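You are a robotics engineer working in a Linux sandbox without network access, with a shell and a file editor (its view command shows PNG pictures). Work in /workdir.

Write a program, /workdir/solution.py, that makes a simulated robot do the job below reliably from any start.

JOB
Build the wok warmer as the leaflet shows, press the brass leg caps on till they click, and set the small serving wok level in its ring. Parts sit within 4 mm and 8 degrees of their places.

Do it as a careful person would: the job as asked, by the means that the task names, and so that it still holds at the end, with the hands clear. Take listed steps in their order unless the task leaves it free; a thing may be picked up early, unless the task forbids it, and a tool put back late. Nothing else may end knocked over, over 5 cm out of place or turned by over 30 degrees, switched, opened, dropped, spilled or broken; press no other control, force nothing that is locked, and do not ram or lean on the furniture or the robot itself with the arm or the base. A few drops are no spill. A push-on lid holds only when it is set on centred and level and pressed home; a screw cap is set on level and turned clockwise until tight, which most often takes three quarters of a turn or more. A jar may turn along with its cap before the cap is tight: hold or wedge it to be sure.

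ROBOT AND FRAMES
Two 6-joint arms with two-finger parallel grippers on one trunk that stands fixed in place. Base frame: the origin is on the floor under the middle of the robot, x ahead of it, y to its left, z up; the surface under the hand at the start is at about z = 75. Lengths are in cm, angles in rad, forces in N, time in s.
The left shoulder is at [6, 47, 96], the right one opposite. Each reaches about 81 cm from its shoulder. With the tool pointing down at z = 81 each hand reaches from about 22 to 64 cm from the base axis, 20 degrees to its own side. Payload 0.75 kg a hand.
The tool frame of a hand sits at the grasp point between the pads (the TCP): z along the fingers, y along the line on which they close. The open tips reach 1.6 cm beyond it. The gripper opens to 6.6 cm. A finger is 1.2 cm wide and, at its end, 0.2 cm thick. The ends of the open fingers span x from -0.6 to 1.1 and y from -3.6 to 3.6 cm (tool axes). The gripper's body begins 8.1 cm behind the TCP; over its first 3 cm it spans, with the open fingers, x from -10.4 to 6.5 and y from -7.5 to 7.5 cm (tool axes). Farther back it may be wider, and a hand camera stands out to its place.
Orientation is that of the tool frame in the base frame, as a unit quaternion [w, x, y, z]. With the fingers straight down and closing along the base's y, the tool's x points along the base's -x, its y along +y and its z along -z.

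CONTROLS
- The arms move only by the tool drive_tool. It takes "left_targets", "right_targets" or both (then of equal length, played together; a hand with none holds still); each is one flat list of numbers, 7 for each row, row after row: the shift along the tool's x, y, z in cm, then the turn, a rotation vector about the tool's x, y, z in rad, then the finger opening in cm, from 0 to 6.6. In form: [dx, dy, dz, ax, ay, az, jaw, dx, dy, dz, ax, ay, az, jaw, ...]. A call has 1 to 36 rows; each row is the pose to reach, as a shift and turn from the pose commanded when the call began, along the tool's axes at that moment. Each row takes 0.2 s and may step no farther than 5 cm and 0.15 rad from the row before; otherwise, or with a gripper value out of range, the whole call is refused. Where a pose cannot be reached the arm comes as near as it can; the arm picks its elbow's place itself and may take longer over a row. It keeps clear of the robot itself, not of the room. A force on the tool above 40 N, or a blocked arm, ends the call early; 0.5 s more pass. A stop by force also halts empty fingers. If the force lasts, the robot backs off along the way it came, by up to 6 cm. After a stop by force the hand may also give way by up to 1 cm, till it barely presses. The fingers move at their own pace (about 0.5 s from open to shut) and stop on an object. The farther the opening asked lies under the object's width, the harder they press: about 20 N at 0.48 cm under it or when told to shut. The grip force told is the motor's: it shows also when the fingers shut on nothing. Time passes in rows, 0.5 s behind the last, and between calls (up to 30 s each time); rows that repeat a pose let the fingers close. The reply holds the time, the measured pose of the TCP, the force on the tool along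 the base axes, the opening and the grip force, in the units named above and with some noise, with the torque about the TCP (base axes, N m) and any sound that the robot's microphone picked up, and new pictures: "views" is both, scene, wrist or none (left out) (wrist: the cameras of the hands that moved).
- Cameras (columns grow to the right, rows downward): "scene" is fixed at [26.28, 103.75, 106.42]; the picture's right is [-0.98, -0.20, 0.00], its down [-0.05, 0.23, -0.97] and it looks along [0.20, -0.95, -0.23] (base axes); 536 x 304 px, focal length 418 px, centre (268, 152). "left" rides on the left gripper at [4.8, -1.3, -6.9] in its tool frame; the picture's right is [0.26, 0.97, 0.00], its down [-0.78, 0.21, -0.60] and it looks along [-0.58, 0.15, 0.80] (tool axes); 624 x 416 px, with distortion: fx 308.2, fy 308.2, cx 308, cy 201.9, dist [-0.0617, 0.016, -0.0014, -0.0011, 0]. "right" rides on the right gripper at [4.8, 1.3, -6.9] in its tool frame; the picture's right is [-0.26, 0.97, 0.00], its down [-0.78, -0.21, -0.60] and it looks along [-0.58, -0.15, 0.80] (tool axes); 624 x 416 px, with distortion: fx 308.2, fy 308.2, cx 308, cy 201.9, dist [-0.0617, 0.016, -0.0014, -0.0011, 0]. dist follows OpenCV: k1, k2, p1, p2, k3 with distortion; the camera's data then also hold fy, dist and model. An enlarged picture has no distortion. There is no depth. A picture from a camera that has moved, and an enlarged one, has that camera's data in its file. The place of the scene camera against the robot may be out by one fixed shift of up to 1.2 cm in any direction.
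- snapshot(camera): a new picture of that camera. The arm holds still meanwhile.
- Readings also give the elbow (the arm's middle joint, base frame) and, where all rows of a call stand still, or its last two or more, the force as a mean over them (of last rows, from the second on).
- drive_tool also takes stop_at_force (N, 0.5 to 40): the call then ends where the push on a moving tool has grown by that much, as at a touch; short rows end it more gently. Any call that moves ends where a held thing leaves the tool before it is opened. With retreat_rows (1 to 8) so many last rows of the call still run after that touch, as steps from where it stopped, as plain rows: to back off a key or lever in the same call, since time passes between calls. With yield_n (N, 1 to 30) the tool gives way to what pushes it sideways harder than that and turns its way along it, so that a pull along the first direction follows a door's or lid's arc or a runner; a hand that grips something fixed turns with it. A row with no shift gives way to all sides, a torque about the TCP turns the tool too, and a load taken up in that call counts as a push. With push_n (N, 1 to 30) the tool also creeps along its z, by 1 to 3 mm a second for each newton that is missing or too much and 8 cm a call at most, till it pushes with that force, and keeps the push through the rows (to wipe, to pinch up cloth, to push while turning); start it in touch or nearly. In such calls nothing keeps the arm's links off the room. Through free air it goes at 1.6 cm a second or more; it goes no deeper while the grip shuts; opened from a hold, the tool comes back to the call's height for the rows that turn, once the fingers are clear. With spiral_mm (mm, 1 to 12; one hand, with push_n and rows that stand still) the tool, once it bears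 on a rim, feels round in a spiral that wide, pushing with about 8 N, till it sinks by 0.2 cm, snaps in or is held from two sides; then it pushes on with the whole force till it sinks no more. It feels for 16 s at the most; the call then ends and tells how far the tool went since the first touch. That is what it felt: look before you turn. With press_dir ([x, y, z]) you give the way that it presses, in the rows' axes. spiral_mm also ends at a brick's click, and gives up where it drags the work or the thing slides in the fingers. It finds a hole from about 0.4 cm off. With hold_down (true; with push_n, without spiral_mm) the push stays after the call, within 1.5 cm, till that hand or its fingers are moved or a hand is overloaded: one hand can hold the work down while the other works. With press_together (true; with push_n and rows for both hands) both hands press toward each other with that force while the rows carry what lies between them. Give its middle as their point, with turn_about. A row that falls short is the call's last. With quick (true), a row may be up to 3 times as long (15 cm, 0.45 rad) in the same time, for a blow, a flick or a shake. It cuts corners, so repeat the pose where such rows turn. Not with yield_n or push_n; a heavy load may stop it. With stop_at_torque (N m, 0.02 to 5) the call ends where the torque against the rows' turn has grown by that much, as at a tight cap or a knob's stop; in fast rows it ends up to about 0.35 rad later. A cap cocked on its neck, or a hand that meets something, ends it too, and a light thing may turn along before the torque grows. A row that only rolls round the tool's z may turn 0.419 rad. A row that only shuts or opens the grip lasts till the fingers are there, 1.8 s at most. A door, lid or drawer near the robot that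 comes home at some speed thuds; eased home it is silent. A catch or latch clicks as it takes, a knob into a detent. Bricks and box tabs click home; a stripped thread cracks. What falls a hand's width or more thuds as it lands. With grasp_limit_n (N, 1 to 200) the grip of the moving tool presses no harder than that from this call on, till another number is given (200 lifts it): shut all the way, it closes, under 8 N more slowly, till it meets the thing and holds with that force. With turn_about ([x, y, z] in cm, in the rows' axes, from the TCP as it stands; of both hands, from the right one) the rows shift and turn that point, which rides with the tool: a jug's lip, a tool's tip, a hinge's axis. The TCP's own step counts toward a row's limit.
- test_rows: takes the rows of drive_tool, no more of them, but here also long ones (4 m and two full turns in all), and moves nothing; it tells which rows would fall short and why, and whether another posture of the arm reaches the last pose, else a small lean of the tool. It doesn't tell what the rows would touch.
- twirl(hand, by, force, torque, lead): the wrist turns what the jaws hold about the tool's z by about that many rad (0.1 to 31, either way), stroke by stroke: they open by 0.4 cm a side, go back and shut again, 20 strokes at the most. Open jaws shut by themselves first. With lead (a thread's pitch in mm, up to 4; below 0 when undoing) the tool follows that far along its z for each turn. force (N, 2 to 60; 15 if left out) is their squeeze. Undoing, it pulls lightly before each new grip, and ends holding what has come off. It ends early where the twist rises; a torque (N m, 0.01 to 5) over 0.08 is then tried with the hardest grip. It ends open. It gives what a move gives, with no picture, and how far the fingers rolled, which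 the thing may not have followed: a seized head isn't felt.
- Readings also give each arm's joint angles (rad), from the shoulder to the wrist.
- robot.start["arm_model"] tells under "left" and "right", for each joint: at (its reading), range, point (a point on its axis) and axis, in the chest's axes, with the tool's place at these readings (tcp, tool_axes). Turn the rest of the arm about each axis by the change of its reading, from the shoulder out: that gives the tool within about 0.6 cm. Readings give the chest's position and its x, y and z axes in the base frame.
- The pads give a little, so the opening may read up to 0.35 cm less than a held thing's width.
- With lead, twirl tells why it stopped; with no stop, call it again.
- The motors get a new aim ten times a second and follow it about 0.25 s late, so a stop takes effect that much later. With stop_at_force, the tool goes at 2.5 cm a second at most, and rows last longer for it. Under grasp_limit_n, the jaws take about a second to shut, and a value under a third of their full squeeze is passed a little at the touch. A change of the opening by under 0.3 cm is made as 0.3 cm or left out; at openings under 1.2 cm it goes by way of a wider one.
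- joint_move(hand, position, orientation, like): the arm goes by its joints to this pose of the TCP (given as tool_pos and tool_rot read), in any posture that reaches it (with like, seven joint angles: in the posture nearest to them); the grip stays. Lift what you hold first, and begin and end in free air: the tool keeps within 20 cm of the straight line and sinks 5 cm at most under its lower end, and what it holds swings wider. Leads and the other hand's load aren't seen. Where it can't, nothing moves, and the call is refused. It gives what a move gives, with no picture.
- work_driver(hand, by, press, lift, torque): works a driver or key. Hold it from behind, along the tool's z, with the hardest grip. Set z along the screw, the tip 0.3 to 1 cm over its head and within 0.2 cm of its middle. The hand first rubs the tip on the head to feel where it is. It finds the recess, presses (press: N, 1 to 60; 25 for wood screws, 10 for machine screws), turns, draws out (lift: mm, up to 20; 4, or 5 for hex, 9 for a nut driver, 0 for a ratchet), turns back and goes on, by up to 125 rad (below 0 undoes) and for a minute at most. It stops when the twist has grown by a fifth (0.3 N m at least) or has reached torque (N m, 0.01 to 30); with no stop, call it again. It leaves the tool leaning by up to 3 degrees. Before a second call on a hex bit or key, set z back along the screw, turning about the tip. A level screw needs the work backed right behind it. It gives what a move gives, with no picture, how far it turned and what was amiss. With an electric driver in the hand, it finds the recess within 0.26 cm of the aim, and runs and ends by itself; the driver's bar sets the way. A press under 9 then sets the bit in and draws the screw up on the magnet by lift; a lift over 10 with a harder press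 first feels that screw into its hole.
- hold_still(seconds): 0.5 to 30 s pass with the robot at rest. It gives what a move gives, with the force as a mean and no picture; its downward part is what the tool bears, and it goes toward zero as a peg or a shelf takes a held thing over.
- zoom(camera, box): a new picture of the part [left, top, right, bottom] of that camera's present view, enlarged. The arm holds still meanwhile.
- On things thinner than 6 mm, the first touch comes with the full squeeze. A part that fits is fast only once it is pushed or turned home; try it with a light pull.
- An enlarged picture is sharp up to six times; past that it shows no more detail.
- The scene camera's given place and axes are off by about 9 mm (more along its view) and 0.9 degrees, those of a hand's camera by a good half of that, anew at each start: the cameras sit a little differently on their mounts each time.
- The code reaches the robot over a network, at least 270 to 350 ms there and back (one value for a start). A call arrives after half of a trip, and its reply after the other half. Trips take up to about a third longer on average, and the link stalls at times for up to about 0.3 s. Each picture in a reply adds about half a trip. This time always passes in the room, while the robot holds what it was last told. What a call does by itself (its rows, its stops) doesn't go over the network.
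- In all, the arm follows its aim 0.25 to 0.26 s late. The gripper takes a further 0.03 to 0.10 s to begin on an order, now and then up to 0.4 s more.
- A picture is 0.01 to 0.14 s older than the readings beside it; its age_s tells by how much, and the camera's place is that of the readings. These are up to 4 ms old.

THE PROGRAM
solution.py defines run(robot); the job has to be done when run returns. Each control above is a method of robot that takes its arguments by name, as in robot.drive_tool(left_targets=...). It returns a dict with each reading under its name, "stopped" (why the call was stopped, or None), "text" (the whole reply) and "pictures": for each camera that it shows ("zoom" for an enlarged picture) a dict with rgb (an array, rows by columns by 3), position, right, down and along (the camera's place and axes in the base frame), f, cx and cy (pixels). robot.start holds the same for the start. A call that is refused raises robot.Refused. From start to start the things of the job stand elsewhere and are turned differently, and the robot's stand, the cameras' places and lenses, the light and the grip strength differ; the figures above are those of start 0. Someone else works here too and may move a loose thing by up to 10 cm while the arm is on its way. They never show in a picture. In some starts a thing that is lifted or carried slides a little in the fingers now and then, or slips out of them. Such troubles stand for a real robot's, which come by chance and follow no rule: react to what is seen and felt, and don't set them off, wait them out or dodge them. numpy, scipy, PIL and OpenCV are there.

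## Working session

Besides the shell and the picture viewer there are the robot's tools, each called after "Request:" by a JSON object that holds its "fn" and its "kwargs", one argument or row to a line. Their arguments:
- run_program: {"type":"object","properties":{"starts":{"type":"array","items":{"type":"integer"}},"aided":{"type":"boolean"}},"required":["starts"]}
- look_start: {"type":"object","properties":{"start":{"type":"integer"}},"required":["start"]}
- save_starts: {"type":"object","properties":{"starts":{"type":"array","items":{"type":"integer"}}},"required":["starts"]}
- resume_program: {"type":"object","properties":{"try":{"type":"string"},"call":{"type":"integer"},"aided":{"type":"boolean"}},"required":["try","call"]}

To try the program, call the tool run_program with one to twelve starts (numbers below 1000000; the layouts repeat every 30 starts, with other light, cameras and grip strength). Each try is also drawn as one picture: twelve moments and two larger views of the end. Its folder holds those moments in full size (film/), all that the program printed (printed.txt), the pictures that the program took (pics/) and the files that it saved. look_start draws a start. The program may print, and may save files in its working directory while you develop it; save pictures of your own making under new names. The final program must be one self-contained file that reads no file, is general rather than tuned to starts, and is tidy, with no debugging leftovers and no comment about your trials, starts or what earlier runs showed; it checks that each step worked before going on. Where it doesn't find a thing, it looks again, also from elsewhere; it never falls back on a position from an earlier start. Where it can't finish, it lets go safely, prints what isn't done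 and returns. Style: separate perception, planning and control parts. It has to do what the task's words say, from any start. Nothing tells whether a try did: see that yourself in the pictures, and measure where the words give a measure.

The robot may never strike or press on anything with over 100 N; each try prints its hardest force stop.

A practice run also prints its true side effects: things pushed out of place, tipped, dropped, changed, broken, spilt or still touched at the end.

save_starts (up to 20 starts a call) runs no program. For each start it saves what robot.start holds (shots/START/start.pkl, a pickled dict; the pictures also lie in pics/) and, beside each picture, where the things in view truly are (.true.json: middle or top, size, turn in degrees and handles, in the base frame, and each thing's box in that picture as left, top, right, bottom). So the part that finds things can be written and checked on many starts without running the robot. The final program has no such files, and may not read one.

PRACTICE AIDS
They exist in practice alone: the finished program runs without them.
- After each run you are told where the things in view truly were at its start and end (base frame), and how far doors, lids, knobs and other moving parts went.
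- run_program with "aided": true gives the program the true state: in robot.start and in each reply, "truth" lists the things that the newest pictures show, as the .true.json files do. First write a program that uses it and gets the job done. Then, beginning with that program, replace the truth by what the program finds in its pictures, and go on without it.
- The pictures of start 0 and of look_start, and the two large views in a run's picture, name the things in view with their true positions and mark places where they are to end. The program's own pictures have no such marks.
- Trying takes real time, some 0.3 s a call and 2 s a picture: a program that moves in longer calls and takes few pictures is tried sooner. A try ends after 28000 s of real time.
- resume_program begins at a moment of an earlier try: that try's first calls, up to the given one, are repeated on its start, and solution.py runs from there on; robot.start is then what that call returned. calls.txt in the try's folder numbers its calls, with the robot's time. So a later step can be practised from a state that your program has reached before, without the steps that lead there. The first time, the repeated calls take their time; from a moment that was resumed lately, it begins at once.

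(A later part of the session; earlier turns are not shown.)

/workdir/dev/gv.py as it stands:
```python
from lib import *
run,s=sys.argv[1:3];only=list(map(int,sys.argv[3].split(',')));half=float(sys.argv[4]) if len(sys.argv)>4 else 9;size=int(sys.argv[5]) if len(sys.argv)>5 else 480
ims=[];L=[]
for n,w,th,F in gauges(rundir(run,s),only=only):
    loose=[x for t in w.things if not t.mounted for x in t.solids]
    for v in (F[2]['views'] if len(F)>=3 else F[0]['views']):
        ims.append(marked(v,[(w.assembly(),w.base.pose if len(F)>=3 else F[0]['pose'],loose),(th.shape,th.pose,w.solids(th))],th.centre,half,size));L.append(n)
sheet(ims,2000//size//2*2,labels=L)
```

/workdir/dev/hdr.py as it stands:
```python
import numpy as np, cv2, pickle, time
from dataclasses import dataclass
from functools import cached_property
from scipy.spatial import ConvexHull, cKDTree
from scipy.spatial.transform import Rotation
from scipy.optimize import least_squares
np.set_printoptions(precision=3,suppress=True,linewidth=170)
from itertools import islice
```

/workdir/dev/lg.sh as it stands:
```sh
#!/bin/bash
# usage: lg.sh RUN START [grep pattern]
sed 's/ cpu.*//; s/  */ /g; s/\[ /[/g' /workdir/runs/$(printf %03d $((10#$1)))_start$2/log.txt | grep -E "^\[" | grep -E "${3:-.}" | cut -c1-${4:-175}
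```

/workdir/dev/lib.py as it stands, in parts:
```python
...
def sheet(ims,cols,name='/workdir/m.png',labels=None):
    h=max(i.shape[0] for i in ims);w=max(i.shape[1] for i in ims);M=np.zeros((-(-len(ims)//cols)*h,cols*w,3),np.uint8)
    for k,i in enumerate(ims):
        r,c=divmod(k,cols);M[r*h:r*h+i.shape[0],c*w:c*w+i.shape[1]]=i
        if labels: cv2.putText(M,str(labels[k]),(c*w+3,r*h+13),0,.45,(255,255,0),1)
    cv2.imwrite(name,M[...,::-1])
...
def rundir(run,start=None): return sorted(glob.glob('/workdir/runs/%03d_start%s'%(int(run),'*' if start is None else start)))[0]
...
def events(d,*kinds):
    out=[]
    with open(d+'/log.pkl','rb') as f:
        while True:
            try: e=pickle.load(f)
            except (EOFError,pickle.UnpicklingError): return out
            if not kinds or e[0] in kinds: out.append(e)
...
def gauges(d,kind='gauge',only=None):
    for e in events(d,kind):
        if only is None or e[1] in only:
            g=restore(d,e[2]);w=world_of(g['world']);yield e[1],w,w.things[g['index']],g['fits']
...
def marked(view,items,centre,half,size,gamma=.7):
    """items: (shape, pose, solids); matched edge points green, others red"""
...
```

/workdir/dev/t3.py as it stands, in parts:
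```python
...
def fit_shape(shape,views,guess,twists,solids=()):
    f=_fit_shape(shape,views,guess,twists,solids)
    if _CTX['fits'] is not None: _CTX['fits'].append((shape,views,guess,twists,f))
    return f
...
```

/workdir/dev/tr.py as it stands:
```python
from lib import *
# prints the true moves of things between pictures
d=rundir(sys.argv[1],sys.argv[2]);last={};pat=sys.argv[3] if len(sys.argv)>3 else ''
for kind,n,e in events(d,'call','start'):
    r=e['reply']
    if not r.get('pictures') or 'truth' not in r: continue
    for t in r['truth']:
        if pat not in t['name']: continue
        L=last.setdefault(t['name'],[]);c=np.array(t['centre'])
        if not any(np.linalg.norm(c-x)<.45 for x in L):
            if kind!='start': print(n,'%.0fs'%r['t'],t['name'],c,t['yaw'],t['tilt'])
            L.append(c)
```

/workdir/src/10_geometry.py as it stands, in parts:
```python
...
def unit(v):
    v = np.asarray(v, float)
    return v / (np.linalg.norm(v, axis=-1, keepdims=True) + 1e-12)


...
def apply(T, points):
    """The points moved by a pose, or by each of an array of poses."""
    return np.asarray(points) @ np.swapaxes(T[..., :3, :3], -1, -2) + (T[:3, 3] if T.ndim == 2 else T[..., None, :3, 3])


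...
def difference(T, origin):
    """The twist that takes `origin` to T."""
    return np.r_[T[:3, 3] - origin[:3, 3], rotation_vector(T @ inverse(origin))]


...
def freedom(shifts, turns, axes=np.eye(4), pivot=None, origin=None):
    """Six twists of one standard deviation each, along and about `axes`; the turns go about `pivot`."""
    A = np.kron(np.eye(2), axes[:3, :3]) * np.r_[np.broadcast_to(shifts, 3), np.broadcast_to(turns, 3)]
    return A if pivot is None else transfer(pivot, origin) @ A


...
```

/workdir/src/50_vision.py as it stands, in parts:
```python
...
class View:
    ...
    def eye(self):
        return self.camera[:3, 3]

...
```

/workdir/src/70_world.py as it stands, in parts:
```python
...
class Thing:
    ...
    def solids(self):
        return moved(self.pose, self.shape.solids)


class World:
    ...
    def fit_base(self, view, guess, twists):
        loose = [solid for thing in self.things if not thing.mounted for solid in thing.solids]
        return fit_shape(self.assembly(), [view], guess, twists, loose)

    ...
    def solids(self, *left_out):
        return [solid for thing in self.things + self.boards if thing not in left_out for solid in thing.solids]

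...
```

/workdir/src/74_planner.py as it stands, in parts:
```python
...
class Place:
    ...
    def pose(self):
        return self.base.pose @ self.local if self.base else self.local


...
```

View /workdir/m.png

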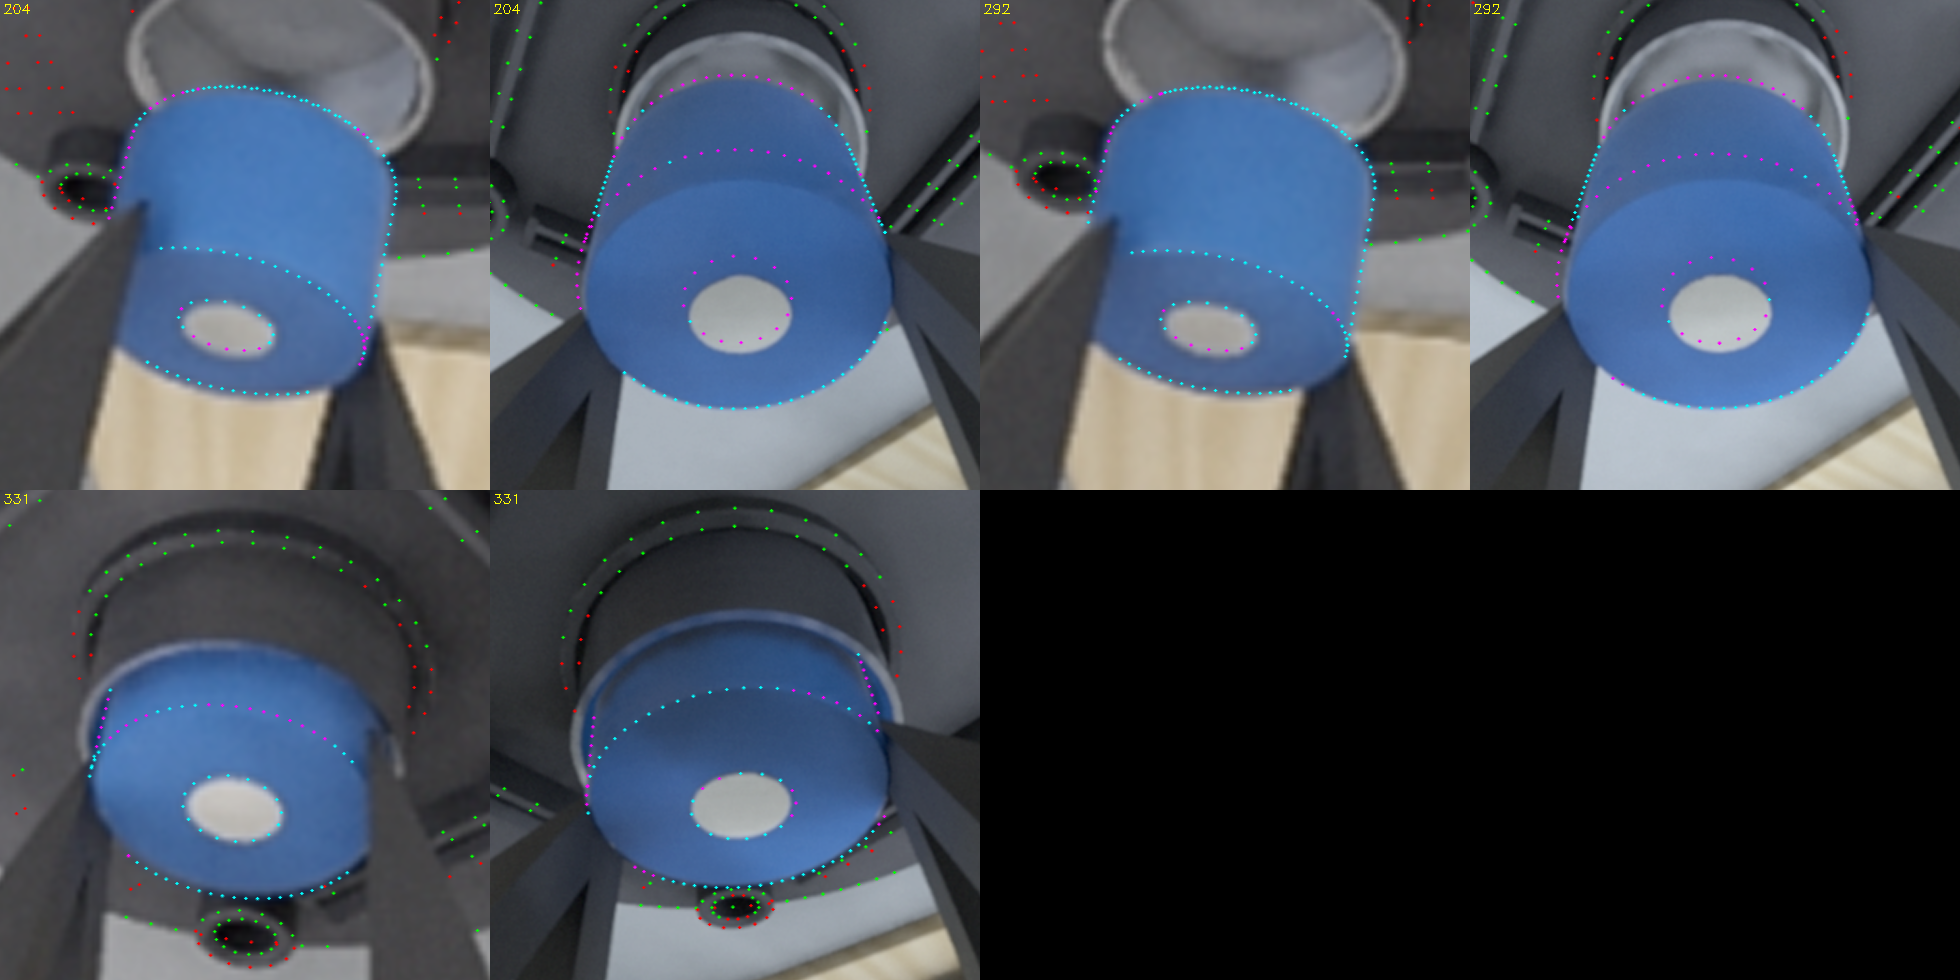

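```bash
cd /workdir/dev && cat > q5.py <<'EOF'
from lib import *
def dd(a,b): d=difference(a,b); return np.r_[d[:3],np.degrees(d[3:])]
np.set_printoptions(precision=2,suppress=True,linewidth=200)
run,s=sys.argv[1:3];only=list(map(int,sys.argv[3].split(',')));ims=[]
for n,w,th,F in gauges(rundir(run,s),only=only):
    if len(F)<3: continue
    V=F[2]['views'];tw=freedom(.25,.05,pivot=th.centre,origin=F[2]['guess'][:3,3])
    fs=[fit_shape(th.shape,[v],F[2]['guess'],tw,w.solids(th)) for v in V]
    for v,f in zip(V,fs):
        ims.append(marked(v,[(th.shape,f.pose,w.solids(th))],th.centre,th.shape.size*1.3,400))
    c=[apply(f.pose,th.shape.middle) for f in fs];R=[unit(c[0]-v.eye) for v in V]
    print(n,th.shape.name,'sup',[round(f.support,2) for f in fs],'far-near',c[0]-c[1],'along rays',[round((c[0]-c[1])@r,2) for r in R],'tilts',[np.degrees(f.pose[:2,2]) for f in fs],'guess',np.degrees(F[2]['guess'][:2,2]))
    for k in (0,1):
        g=w.fit_base(F[k]['views'][0],w.base.pose,freedom(.25,.008));print('    base sd',np.sqrt(np.diag(np.linalg.inv(g.information+np.eye(6))))*[1,1,1,57,57,57])
sheet(ims,4)
EOF
python q5.py 19 3 204,292,323,179,130
```

```text
204 fuel cell sup [np.float64(0.67), np.float64(0.66)] far-near [-0.14 -0.07  0.17] along rays [np.float64(-0.03), np.float64(-0.23)] tilts [array([-1.13, -2.68]), array([-0.26,  1.54])] guess [-0.43  0.76]
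    base sd [0.02 0.05 0.05 0.23 0.23 0.22]
    base sd [0.01 0.01 0.02 0.25 0.24 0.13]
292 fuel cell sup [np.float64(0.76), np.float64(0.68)] far-near [-0.18 -0.25  0.07] along rays [np.float64(0.18), np.float64(-0.24)] tilts [array([-1.22, -3.91]), array([-0.79,  0.36])] guess [-0.75  0.73]
    base sd [0.02 0.05 0.05 0.23 0.23 0.21]
    base sd [0.01 0.01 0.02 0.28 0.26 0.13]
323 fuel cell sup [np.float64(0.79), np.float64(0.67)] far-near [-0.17 -0.21 -0.  ] along rays [np.float64(0.22), np.float64(-0.18)] tilts [array([-0.05, -0.65]), array([2.98, 2.57])] guess [ 0.19 -0.07]
    base sd [0.03 0.03 0.04 0.2  0.18 0.17]
    base sd [0.01 0.01 0.01 0.24 0.18 0.13]
```

View /workdir/m.png

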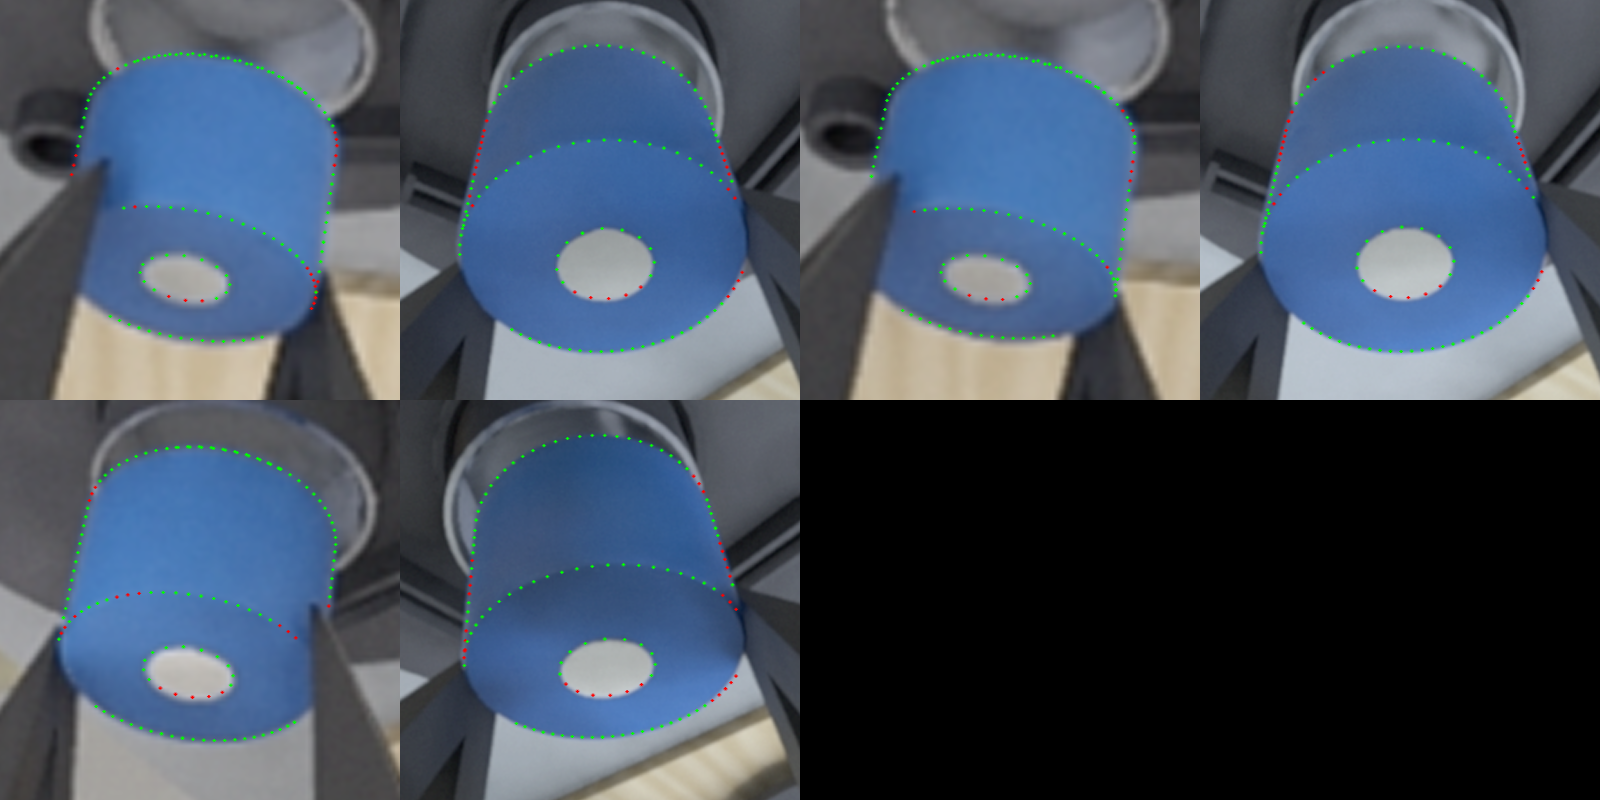

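```bash
cd /workdir && dev/lg.sh 19 3 . 190 | sed -n '/^\[581 /,/^\[723/p' | grep -v STATE | head -32; cd dev; python tr.py 19 3 "wok ring"; python tr.py 19 3 "warmer leg" | tail -8
```

```text
[581 1055s] gauge 0.50 0.64 0.60 0.61 moved [0.03 0.08 -0.03 -0.22 0.18 -0. ] off place [-0.04 0.01 0.06 -0.96 0.28 0.01] tie [-0.09 -0.1 -0.13]
[581 1055s] TAKE leg right xyz [63.61 -17.73 75.9 ] tilt 0.0 yaw 0.7 pitch 20/20 cost 1.6 to xyz [33.78 -0.41 75.92] tilt 0.5 yaw -79.8
[584 1061s] inspect 0.76 moved [-0.01 0.03 0.02 0.02 0.07 -0. ] xyz [63.6 -17.69 75.92] tilt 0.1 yaw 0.7
[591 1070s] clasp width 1.30 off [0.04 0.09 0.02 -0.03 -0.23 0.41]
[597 1081s] gauge 0.51 0.58 0.70 0.49 moved [0.01 0.02 0.12 1.85 -0.29 0.02] off place [0.16 0.1 4.05 1.61 -1.26 -0.01] tie [0.01 -0.1 -0. ]
[601 1086s] gauge 0.53 0.55 0.58 0.58 moved [0.03 -0.05 -0.09 0.14 -0.15 0.01] off place [-0.19 -0.16 2.18 -0.34 0.31 0. ] tie [0.03 -0.08 0.04]
[605 1092s] seat True hand off [0.04 -0.08 0.15] force [0.3 3.5 14.7]
[607 1094s] gauge 0.47 0.60 0.51 0.51 moved [-0.07 -0.14 0.03 -0.68 0.42 -0.02] off place [-0.03 -0.2 0.18 -0.92 0.31 0. ] tie [0.02 -0.17 -0. ]
[612 1102s] gauge 0.46 0.58 0.53 0.55 moved [0.07 -0.03 0.22 0.67 -0.8 0. ] off place [0.03 -0.27 0.44 -0.26 -0.63 -0.01] tie [0.01 -0.09 -0.02]
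[612 1102s] TROUBLE the leg has not stayed in its place | persist:2230 mount:2294 check:2191
[612 1102s] TAKE leg right xyz [33.86 -0.69 76.38] tilt 0.5 yaw 55.5 pitch 1/0 cost 1.6 to xyz [33.83 -0.42 75.94] tilt 0.5 yaw -79.9
[616 1115s] inspect 0.72 moved [-0.07 0.23 -0.02 0.05 -0.21 -0.01] xyz [33.79 -0.46 76.36] tilt 0.8 yaw 55.5
[622 1123s] clasp width 1.30 off [-0.01 0. -0.07 0.3 0.46 -0.07]
[628 1138s] gauge 0.45 0.61 0.66 0.61 moved [0.06 0.02 -0.09 -0.42 0.12 0.01] off place [0.07 0.13 4. 0.7 0.73 0. ] tie [-0.08 0.03 0.02]
[632 1143s] gauge 0.47 0.58 0.66 0.66 moved [0.03 -0. -0.09 0.39 -0.36 -0. ] off place [0.34 0.15 2.41 0.76 -0.66 0.01] tie [-0.07 0.04 0.08]
[638 1151s] seat True hand off [-0.05 0.09 0.16] force [-2.2 -5.4 12.7]
[640 1153s] gauge 0.49 0.56 0.64 0.63 moved [-0.17 -0.08 0.05 -0.72 1.12 0.02] off place [-0.23 -0.01 0.27 -0.48 1.46 -0.01] tie [-0.05 0.19 0.09]
[645 1161s] gauge 0.49 0.53 0.52 0.52 moved [-0.01 0.01 -0.08 0.27 -0.41 -0. ] off place [-0.22 -0. 0.2 -0.11 1.21 -0.01] tie [-0.07 0.18 0.09]
[645 1161s] TAKE wok ring left xyz [37.54 33.5 77.15] tilt 0.3 yaw 2.3 pitch 0/0 cost 1.4 to xyz [38.15 6.02 83.8 ] tilt 0.3 yaw -79.8
[649 1172s] inspect 0.70 moved [-0.01 0.02 0.02 0.16 0.02 0.37] xyz [37.53 33.52 77.17] tilt 0.4 yaw 2.7
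[654 1179s] clasp width 3.65 off [-0.1 -0.01 -0.06 0.28 0.15 -0.27]
[661 1197s] gauge 0.44 0.88 0.50 0.50 moved [-0.04 0.13 0.08 -0.82 0.44 -0.55] off place [-0.4 0.36 3.78 -0.28 -0.18 -1.38] tie [-0.06 -0.04 0.19]
[665 1202s] gauge 0.42 0.81 0.51 0.51 moved [-0.04 0.04 -0.06 -0.08 0.13 -0.11] off place [-0.07 -0.05 2.54 0. 0.16 -0.44] tie [-0.06 0.01 0.16]
[669 1209s] seat True hand off [-0.18 -0.01 -0.4 ] force [0. -1.6 4.9]
[671 1211s] gauge 0.48 0.46 0.16 0.25 moved [-0.04 0.32 0.64 0.01 -2.43 2.73] off place [-0.23 0.27 0.2 0.48 -2.07 1.84] tie [0.04 0.09 0.18]
[676 1218s] gauge 0.44 0.35 0.19 0.23 moved [-0.08 -0.08 -0.07 -0.21 0.37 1.03] off place [-0.3 0.29 0.19 0.12 -1.87 3.26] tie [-0.01 0.02 0.13]
[676 1218s] TROUBLE the wok ring is not where it was | persist:2230 mount:2294 check:2189
[676 1218s] FIND wok ring [37.9 6.25 84.3 ] 1
[723 1313s] TROUBLE a wok ring is nowhere to be seen | persist:2229 set_right:2247 find:1949
660 1196s black wok ring [37.4  6.1 87.8] -170.0 0
664 1201s black wok ring [37.7  5.7 86.6] -169.0 0
670 1210s black wok ring [37.1  5.4 87.2] -170.0 22
675 1217s black wok ring [36.9  5.4 86.6] -171.0 8
679 1226s black wok ring [36.9  5.4 85.7] -170.0 0
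571 1041s warmer leg [44.   1.6 82.8] -49.0 1
575 1046s warmer leg [44.   1.5 80.7] -48.0 1
596 1079s warmer leg [33.4 -0.5 84.6] -34.0 2
600 1084s warmer leg [33.2 -0.5 82.7] -34.0 1
606 1093s warmer leg [33.4 -0.5 80.7] -34.0 0
631 1141s warmer leg [33.7 -0.3 82.9] -49.0 1
670 1210s warmer leg [33.9 -0.3 80.7] -52.0 9
670 1210s warmer leg [31.9 10.5 80.7] -17.0 8
```

```bash
cd /workdir/dev && python gv.py 19 3 612,659,663,671,676 11 490
```

```text
(no output)
```

```bash
cd /workdir/dev && python gv.py 19 3 665,671 12 700 && python - <<'EOF'
from lib import *
d=rundir(19,3)
for kind,n,e in events(d,'call'):
    r=e['reply']
    if n in (664,665,670,671):
        print(n,[(t['name'][-4:],t['centre'],t['yaw'],t['tilt']) for t in r['truth'] if any(k in t['name'] for k in('base','ring','warmer leg'))])
    if 665<=n<=670: print(n,e['name'],r['left_tool_pos'],r['left_wrist_force'],r['left_torque'],r['left_width'])
EOF
```

```text
664 [('base', [37.7, 6.0, 76.1], -79.0, 0), (' leg', [42.1, 12.4, 80.7], -49.0, 0), (' leg', [33.3, -0.4, 80.7], -51.0, 0), (' leg', [44.1, 1.6, 80.7], -48.0, 0), (' leg', [31.2, 10.4, 80.7], -17.0, 0), ('ring', [37.7, 5.7, 86.6], -169.0, 0)]
665 [('base', [37.7, 6.0, 76.1], -79.0, 0), (' leg', [42.1, 12.4, 80.7], -49.0, 0), (' leg', [33.3, -0.4, 80.7], -51.0, 0), (' leg', [44.1, 1.6, 80.7], -48.0, 0), (' leg', [31.2, 10.4, 80.7], -17.0, 0), ('ring', [37.7, 5.7, 86.5], -169.0, 0)]
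665 drive_tool [31.21, 5.01, 87.04] [-0.6, 1.5, -0.2] [0.09, 0.23, -0.02] 3.65
666 drive_tool [31.27, 4.99, 86.45] [0.8, -0.7, 0.0] [0.13, 0.35, 0.0] 3.65
667 drive_tool [31.72, 4.35, 86.09] [2.5, -3.6, 18.0] [0.15, -0.05, 0.0] 3.65
668 drive_tool [31.65, 4.48, 85.92] [1.4, -1.3, 17.9] [0.0, -0.26, -0.04] 3.65
669 drive_tool [31.13, 5.08, 84.08] [0.0, -1.6, 4.9] [0.06, -0.04, -0.09] 3.31
670 [('base', [37.7, 6.0, 76.1], -79.0, 0), (' leg', [42.1, 12.4, 80.7], -49.0, 0), (' leg', [33.9, -0.3, 80.7], -52.0, 9), (' leg', [44.1, 1.6, 80.7], -48.0, 0), (' leg', [31.9, 10.5, 80.7], -17.0, 8), ('ring', [37.1, 5.4, 87.2], -170.0, 22)]
670 drive_tool [31.12, 5.09, 84.06] [-0.2, -0.4, 6.8] [0.05, -0.13, -0.02] 3.28
671 [('base', [37.7, 6.0, 76.1], -79.0, 0), (' leg', [42.1, 12.4, 80.7], -49.0, 0), (' leg', [33.9, -0.3, 80.7], -52.0, 9), (' leg', [44.1, 1.6, 80.7], -48.0, 0), (' leg', [31.9, 10.5, 80.7], -17.0, 8), ('ring', [37.1, 5.4, 87.2], -170.0, 22)]
```

View /workdir/m.png

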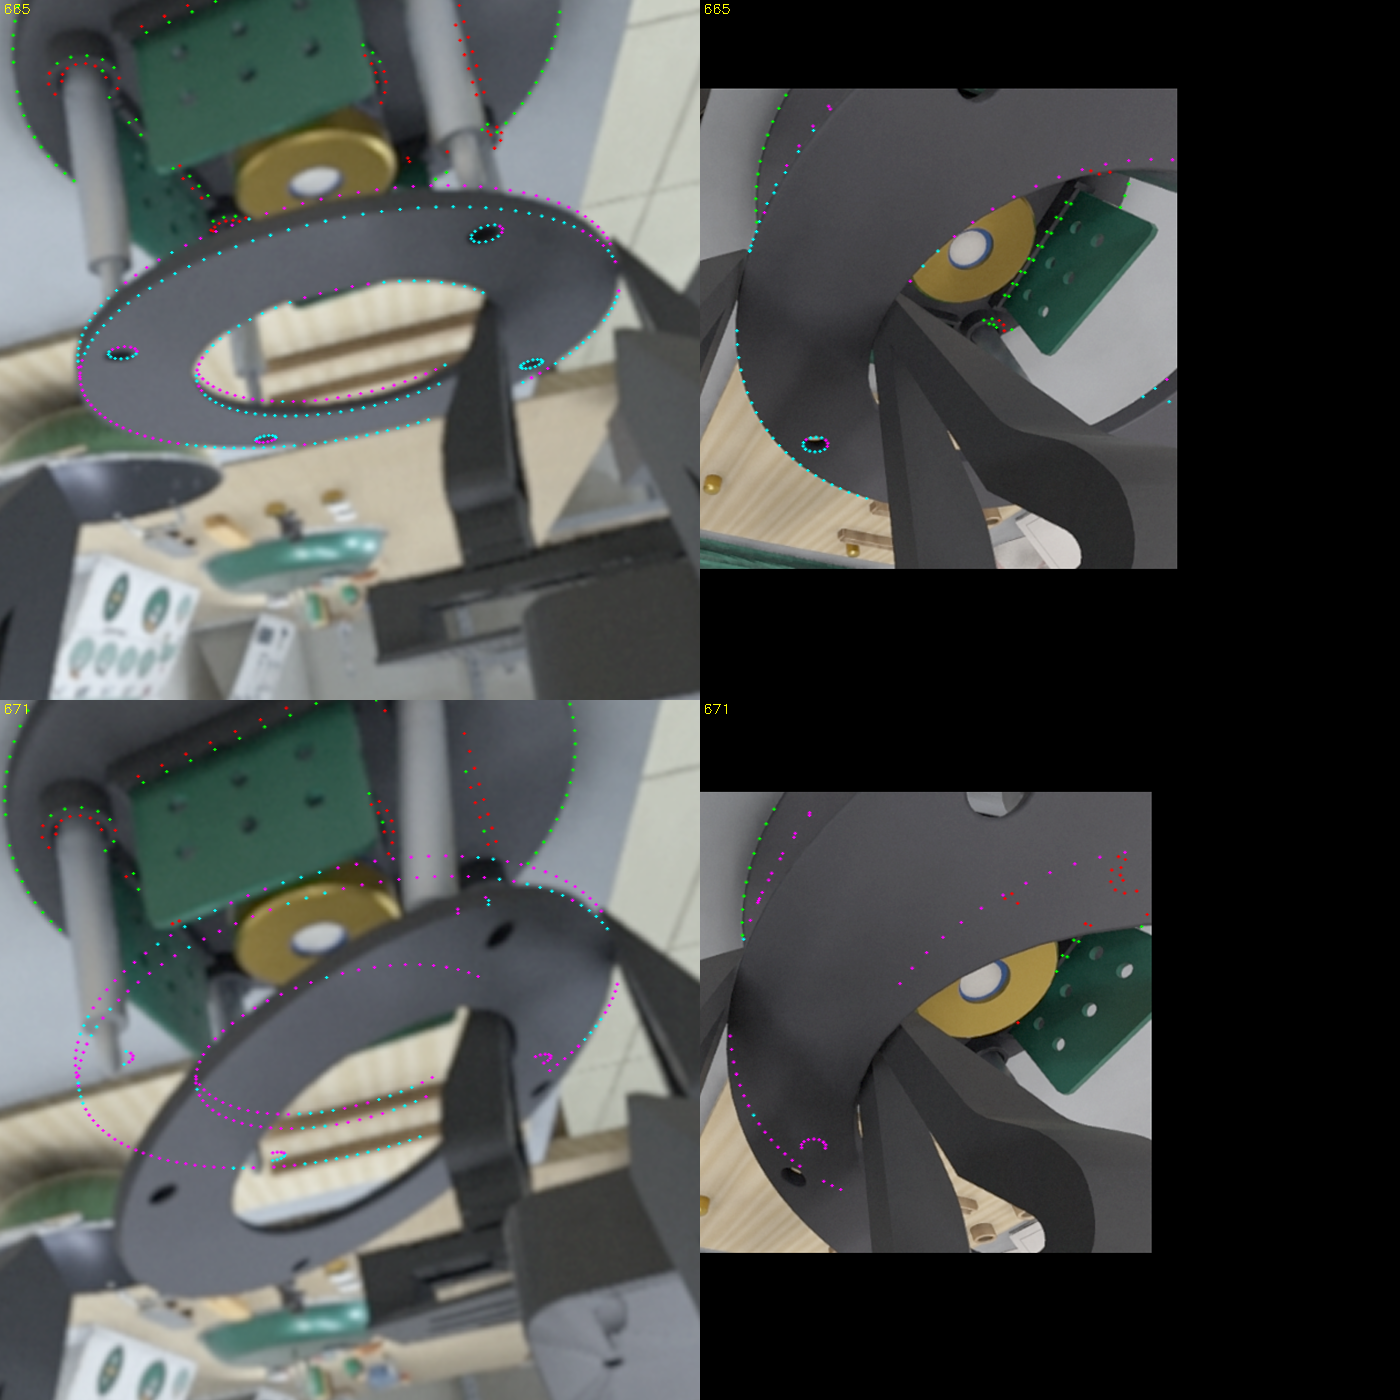

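```bash
cd /workdir && dev/lg.sh 19 21 . 180 | grep -v STATE | sed -n '/TAKE wind/,$p' | sed -n 8,50p | sed 's/moved \[[^]]*\] //'; cd dev; python tr.py 19 21 "plate"
```

```text
[257 546s] gauge 0.67 0.69 0.42 0.34 off place [-0.12 -0.01 0.16 0.61 0.41 -0.06] tie [0.01 -0.04 0.06]
[257 546s] TAKE wind plate right xyz [52.16 -29.06 75.9 ] tilt 0.0 yaw -0.4 pitch 10/10 cost 1.0 to xyz [33.59 2.98 76.01] tilt 0.2 yaw -90.1
[260 552s] inspect 0.62 xyz [52.17 -29.06 75.91] tilt 0.3 yaw -0.5
[265 559s] clasp width 0.19 off [-0.06 0.04 0.03 0.43 -0.04 -0.12]
[271 573s] gauge 0.72 0.60 0.53 0.57 off place [-0.17 1. 3.59 -0.67 -0.66 0.8 ] tie [0.06 0.05 -0.01]
[275 577s] gauge 0.70 0.55 0.49 0.55 off place [-0.09 0.33 2.15 0.9 -0.79 -0.04] tie [0.1 0.03 0. ]
[281 586s] seat False hand off [-0.11 0.74 0.96] force [2.7 9.8 16.5]
[283 588s] gauge 0.67 0.58 0.50 0.52 off place [-0.1 0.67 0.96 0.28 -1.71 0.66] tie [0.06 0.02 0.01]
[287 594s] gauge 0.70 0.53 0.41 0.45 off place [0.21 -0. 2.83 -2.08 -2.1 0.66] tie [0.02 0.06 -0.01]
[291 598s] gauge 0.71 0.50 0.38 0.43 off place [0.03 0. 2.36 -4.78 2.21 0.67] tie [0.02 0.06 -0.03]
[297 609s] seat False hand off [0.37 0.73 1.24] force [0.8 5.4 19.6]
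[299 611s] gauge 0.71 0.51 0.31 0.46 off place [0.21 0.97 1.06 6.77 0.41 1.03] tie [0.08 0.07 -0.07]
[303 616s] gauge 0.73 0.56 0.37 0.44 off place [0.39 0.06 3.45 -4.53 -3.05 -0.56] tie [0.02 0.05 -0.07]
[307 622s] gauge 0.72 0.55 0.50 0.50 off place [-0.02 0.2 2.46 1.72 0.22 0.14] tie [0.02 0.05 -0.02]
[311 628s] seat False hand off [-0.06 0.57 0.65] force [1.9 7.5 13.9]
[313 630s] gauge 0.69 0.56 0.51 0.53 off place [-0.05 0.58 0.67 0.5 -1.48 1.03] tie [0.08 0.06 -0.02]
[317 636s] gauge 0.73 0.53 0.46 0.48 off place [-0.1 0.56 2.98 0.02 -0.97 1.47] tie [0.04 0.07 -0.03]
[317 636s] TROUBLE the wind plate does not go in | persist:2230 mount:2292 deliver:2182
[328 654s] seat False hand off [0.44 0.05 0.57] force [0.6 0.5 15.5]
[331 659s] TAKE wind plate right xyz [52.61 -29.01 76.48] tilt 1.0 yaw -1.0 pitch 1/0 cost 1.2 to xyz [33.61 2.9 76.02] tilt 0.2 yaw -90.0
[334 663s] inspect 0.30 xyz [52.61 -29.01 76.48] tilt 1.0 yaw -1.0
[334 663s] TROUBLE the wind plate is not where it was | persist:2230 mount:2291 take:2112 inspect:1909
[334 663s] FIND wind plate [52.58 -29.04 79.27] 3
[374 772s] TROUBLE a wind plate is nowhere to be seen | persist:2229 set_right:2247 find:1949
[374 772s] TAKE wind plate right xyz [52.22 -22.06 75.9 ] tilt 0.0 yaw -0.4 pitch 0/0 cost 1.4 to xyz [33.61 2.9 76.02] tilt 0.2 yaw -90.0
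[377 807s] inspect 0.47 xyz [52.53 -22.05 75.84] tilt 0.4 yaw -0.8
[382 814s] clasp width 0.19 off [-0.11 -0.04 -0.28 -0.04 0.57 0.25]
[388 829s] gauge 0.67 0.60 0.44 0.48 off place [0.15 0.16 3.38 2.6 -1.72 0.95] tie [0.03 0.02 0.01]
[392 834s] gauge 0.63 0.53 0.51 0.50 off place [-0.23 0.1 1.96 -0.22 0.17 0.12] tie [0.06 0.05 0.02]
[398 842s] seat True hand off [-0.03 0.32 0.26] force [-3.1 -4.7 15.7]
[400 844s] gauge 0.61 0.59 0.41 0.42 off place [-0.13 0.43 0.29 0.82 0.14 0.05] tie [0.02 0.09 -0.04]
[404 850s] gauge 0.64 0.56 0.48 0.47 off place [-0.04 0.32 2.18 1.11 -0.55 0.29] tie [0.02 0.06 -0. ]
[408 855s] gauge 0.63 0.57 0.47 0.48 off place [-0.06 -0.19 1.58 -0.5 0.14 -0.13] tie [0.05 0. -0.01]
[412 861s] seat True hand off [0.02 0.13 0.18] force [3.6 4.9 10.1]
[414 863s] gauge 0.62 0.54 0.44 0.44 off place [0.01 0.28 0.23 1.22 -0.44 -0.08] tie [0.04 0.04 0. ]
[419 870s] gauge 0.62 0.55 0.38 0.47 off place [0.71 0.15 -0.07 1.14 -6.75 0.12] tie [0.01 0.04 -0. ]
[419 870s] TROUBLE the wind plate has not stayed in its place | persist:2230 mount:2294 check:2191
[420 875s] study xyz [34.31 3.09 75.94] tilt 7.1 yaw 90.5
[420 875s] TROUBLE the left arm finds no way | mount:2290 next_move:2281 study:1918 go:1705
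[420 875s] study xyz [34.31 3.09 75.94] tilt 7.1 yaw 90.5
[420 875s] TROUBLE the left arm finds no way | mount:2290 next_move:2281 study:1918 go:1705
[420 875s] study xyz [34.31 3.09 75.94] tilt 7.1 yaw 90.5
[420 875s] TROUBLE the left arm finds no way | mount:2290 next_move:2281 study:1918 go:1705
240 522s green wind plate [38.7  9.2 82.5] 1.0 1
244 527s green wind plate [38.8  9.  80.4] 0.0 1
251 537s green wind plate [38.7  9.2 78.8] 1.0 1
270 572s green wind plate [32.9  3.1 81.9] 91.0 1
274 576s green wind plate [33.   2.3 80.5] 90.0 0
282 586s green wind plate [32.9  2.5 79.3] 90.0 6
286 592s green wind plate [33.2  2.1 81.3] 91.0 8
298 610s green wind plate [33.4  2.7 79.8] 90.0 2
302 615s green wind plate [33.3  2.7 82. ] 90.0 1
316 635s green wind plate [33.   2.6 81.6] 92.0 8
334 663s green wind plate [ 51.  -28.5  79.1] -1.0 8
387 828s green wind plate [33.1  3.1 82.4] 91.0 1
391 833s green wind plate [32.8  3.  80.8] 90.0 4
399 843s green wind plate [33.   3.1 79.2] 90.0 8
404 850s green wind plate [33.   2.9 81.2] 90.0 8
```

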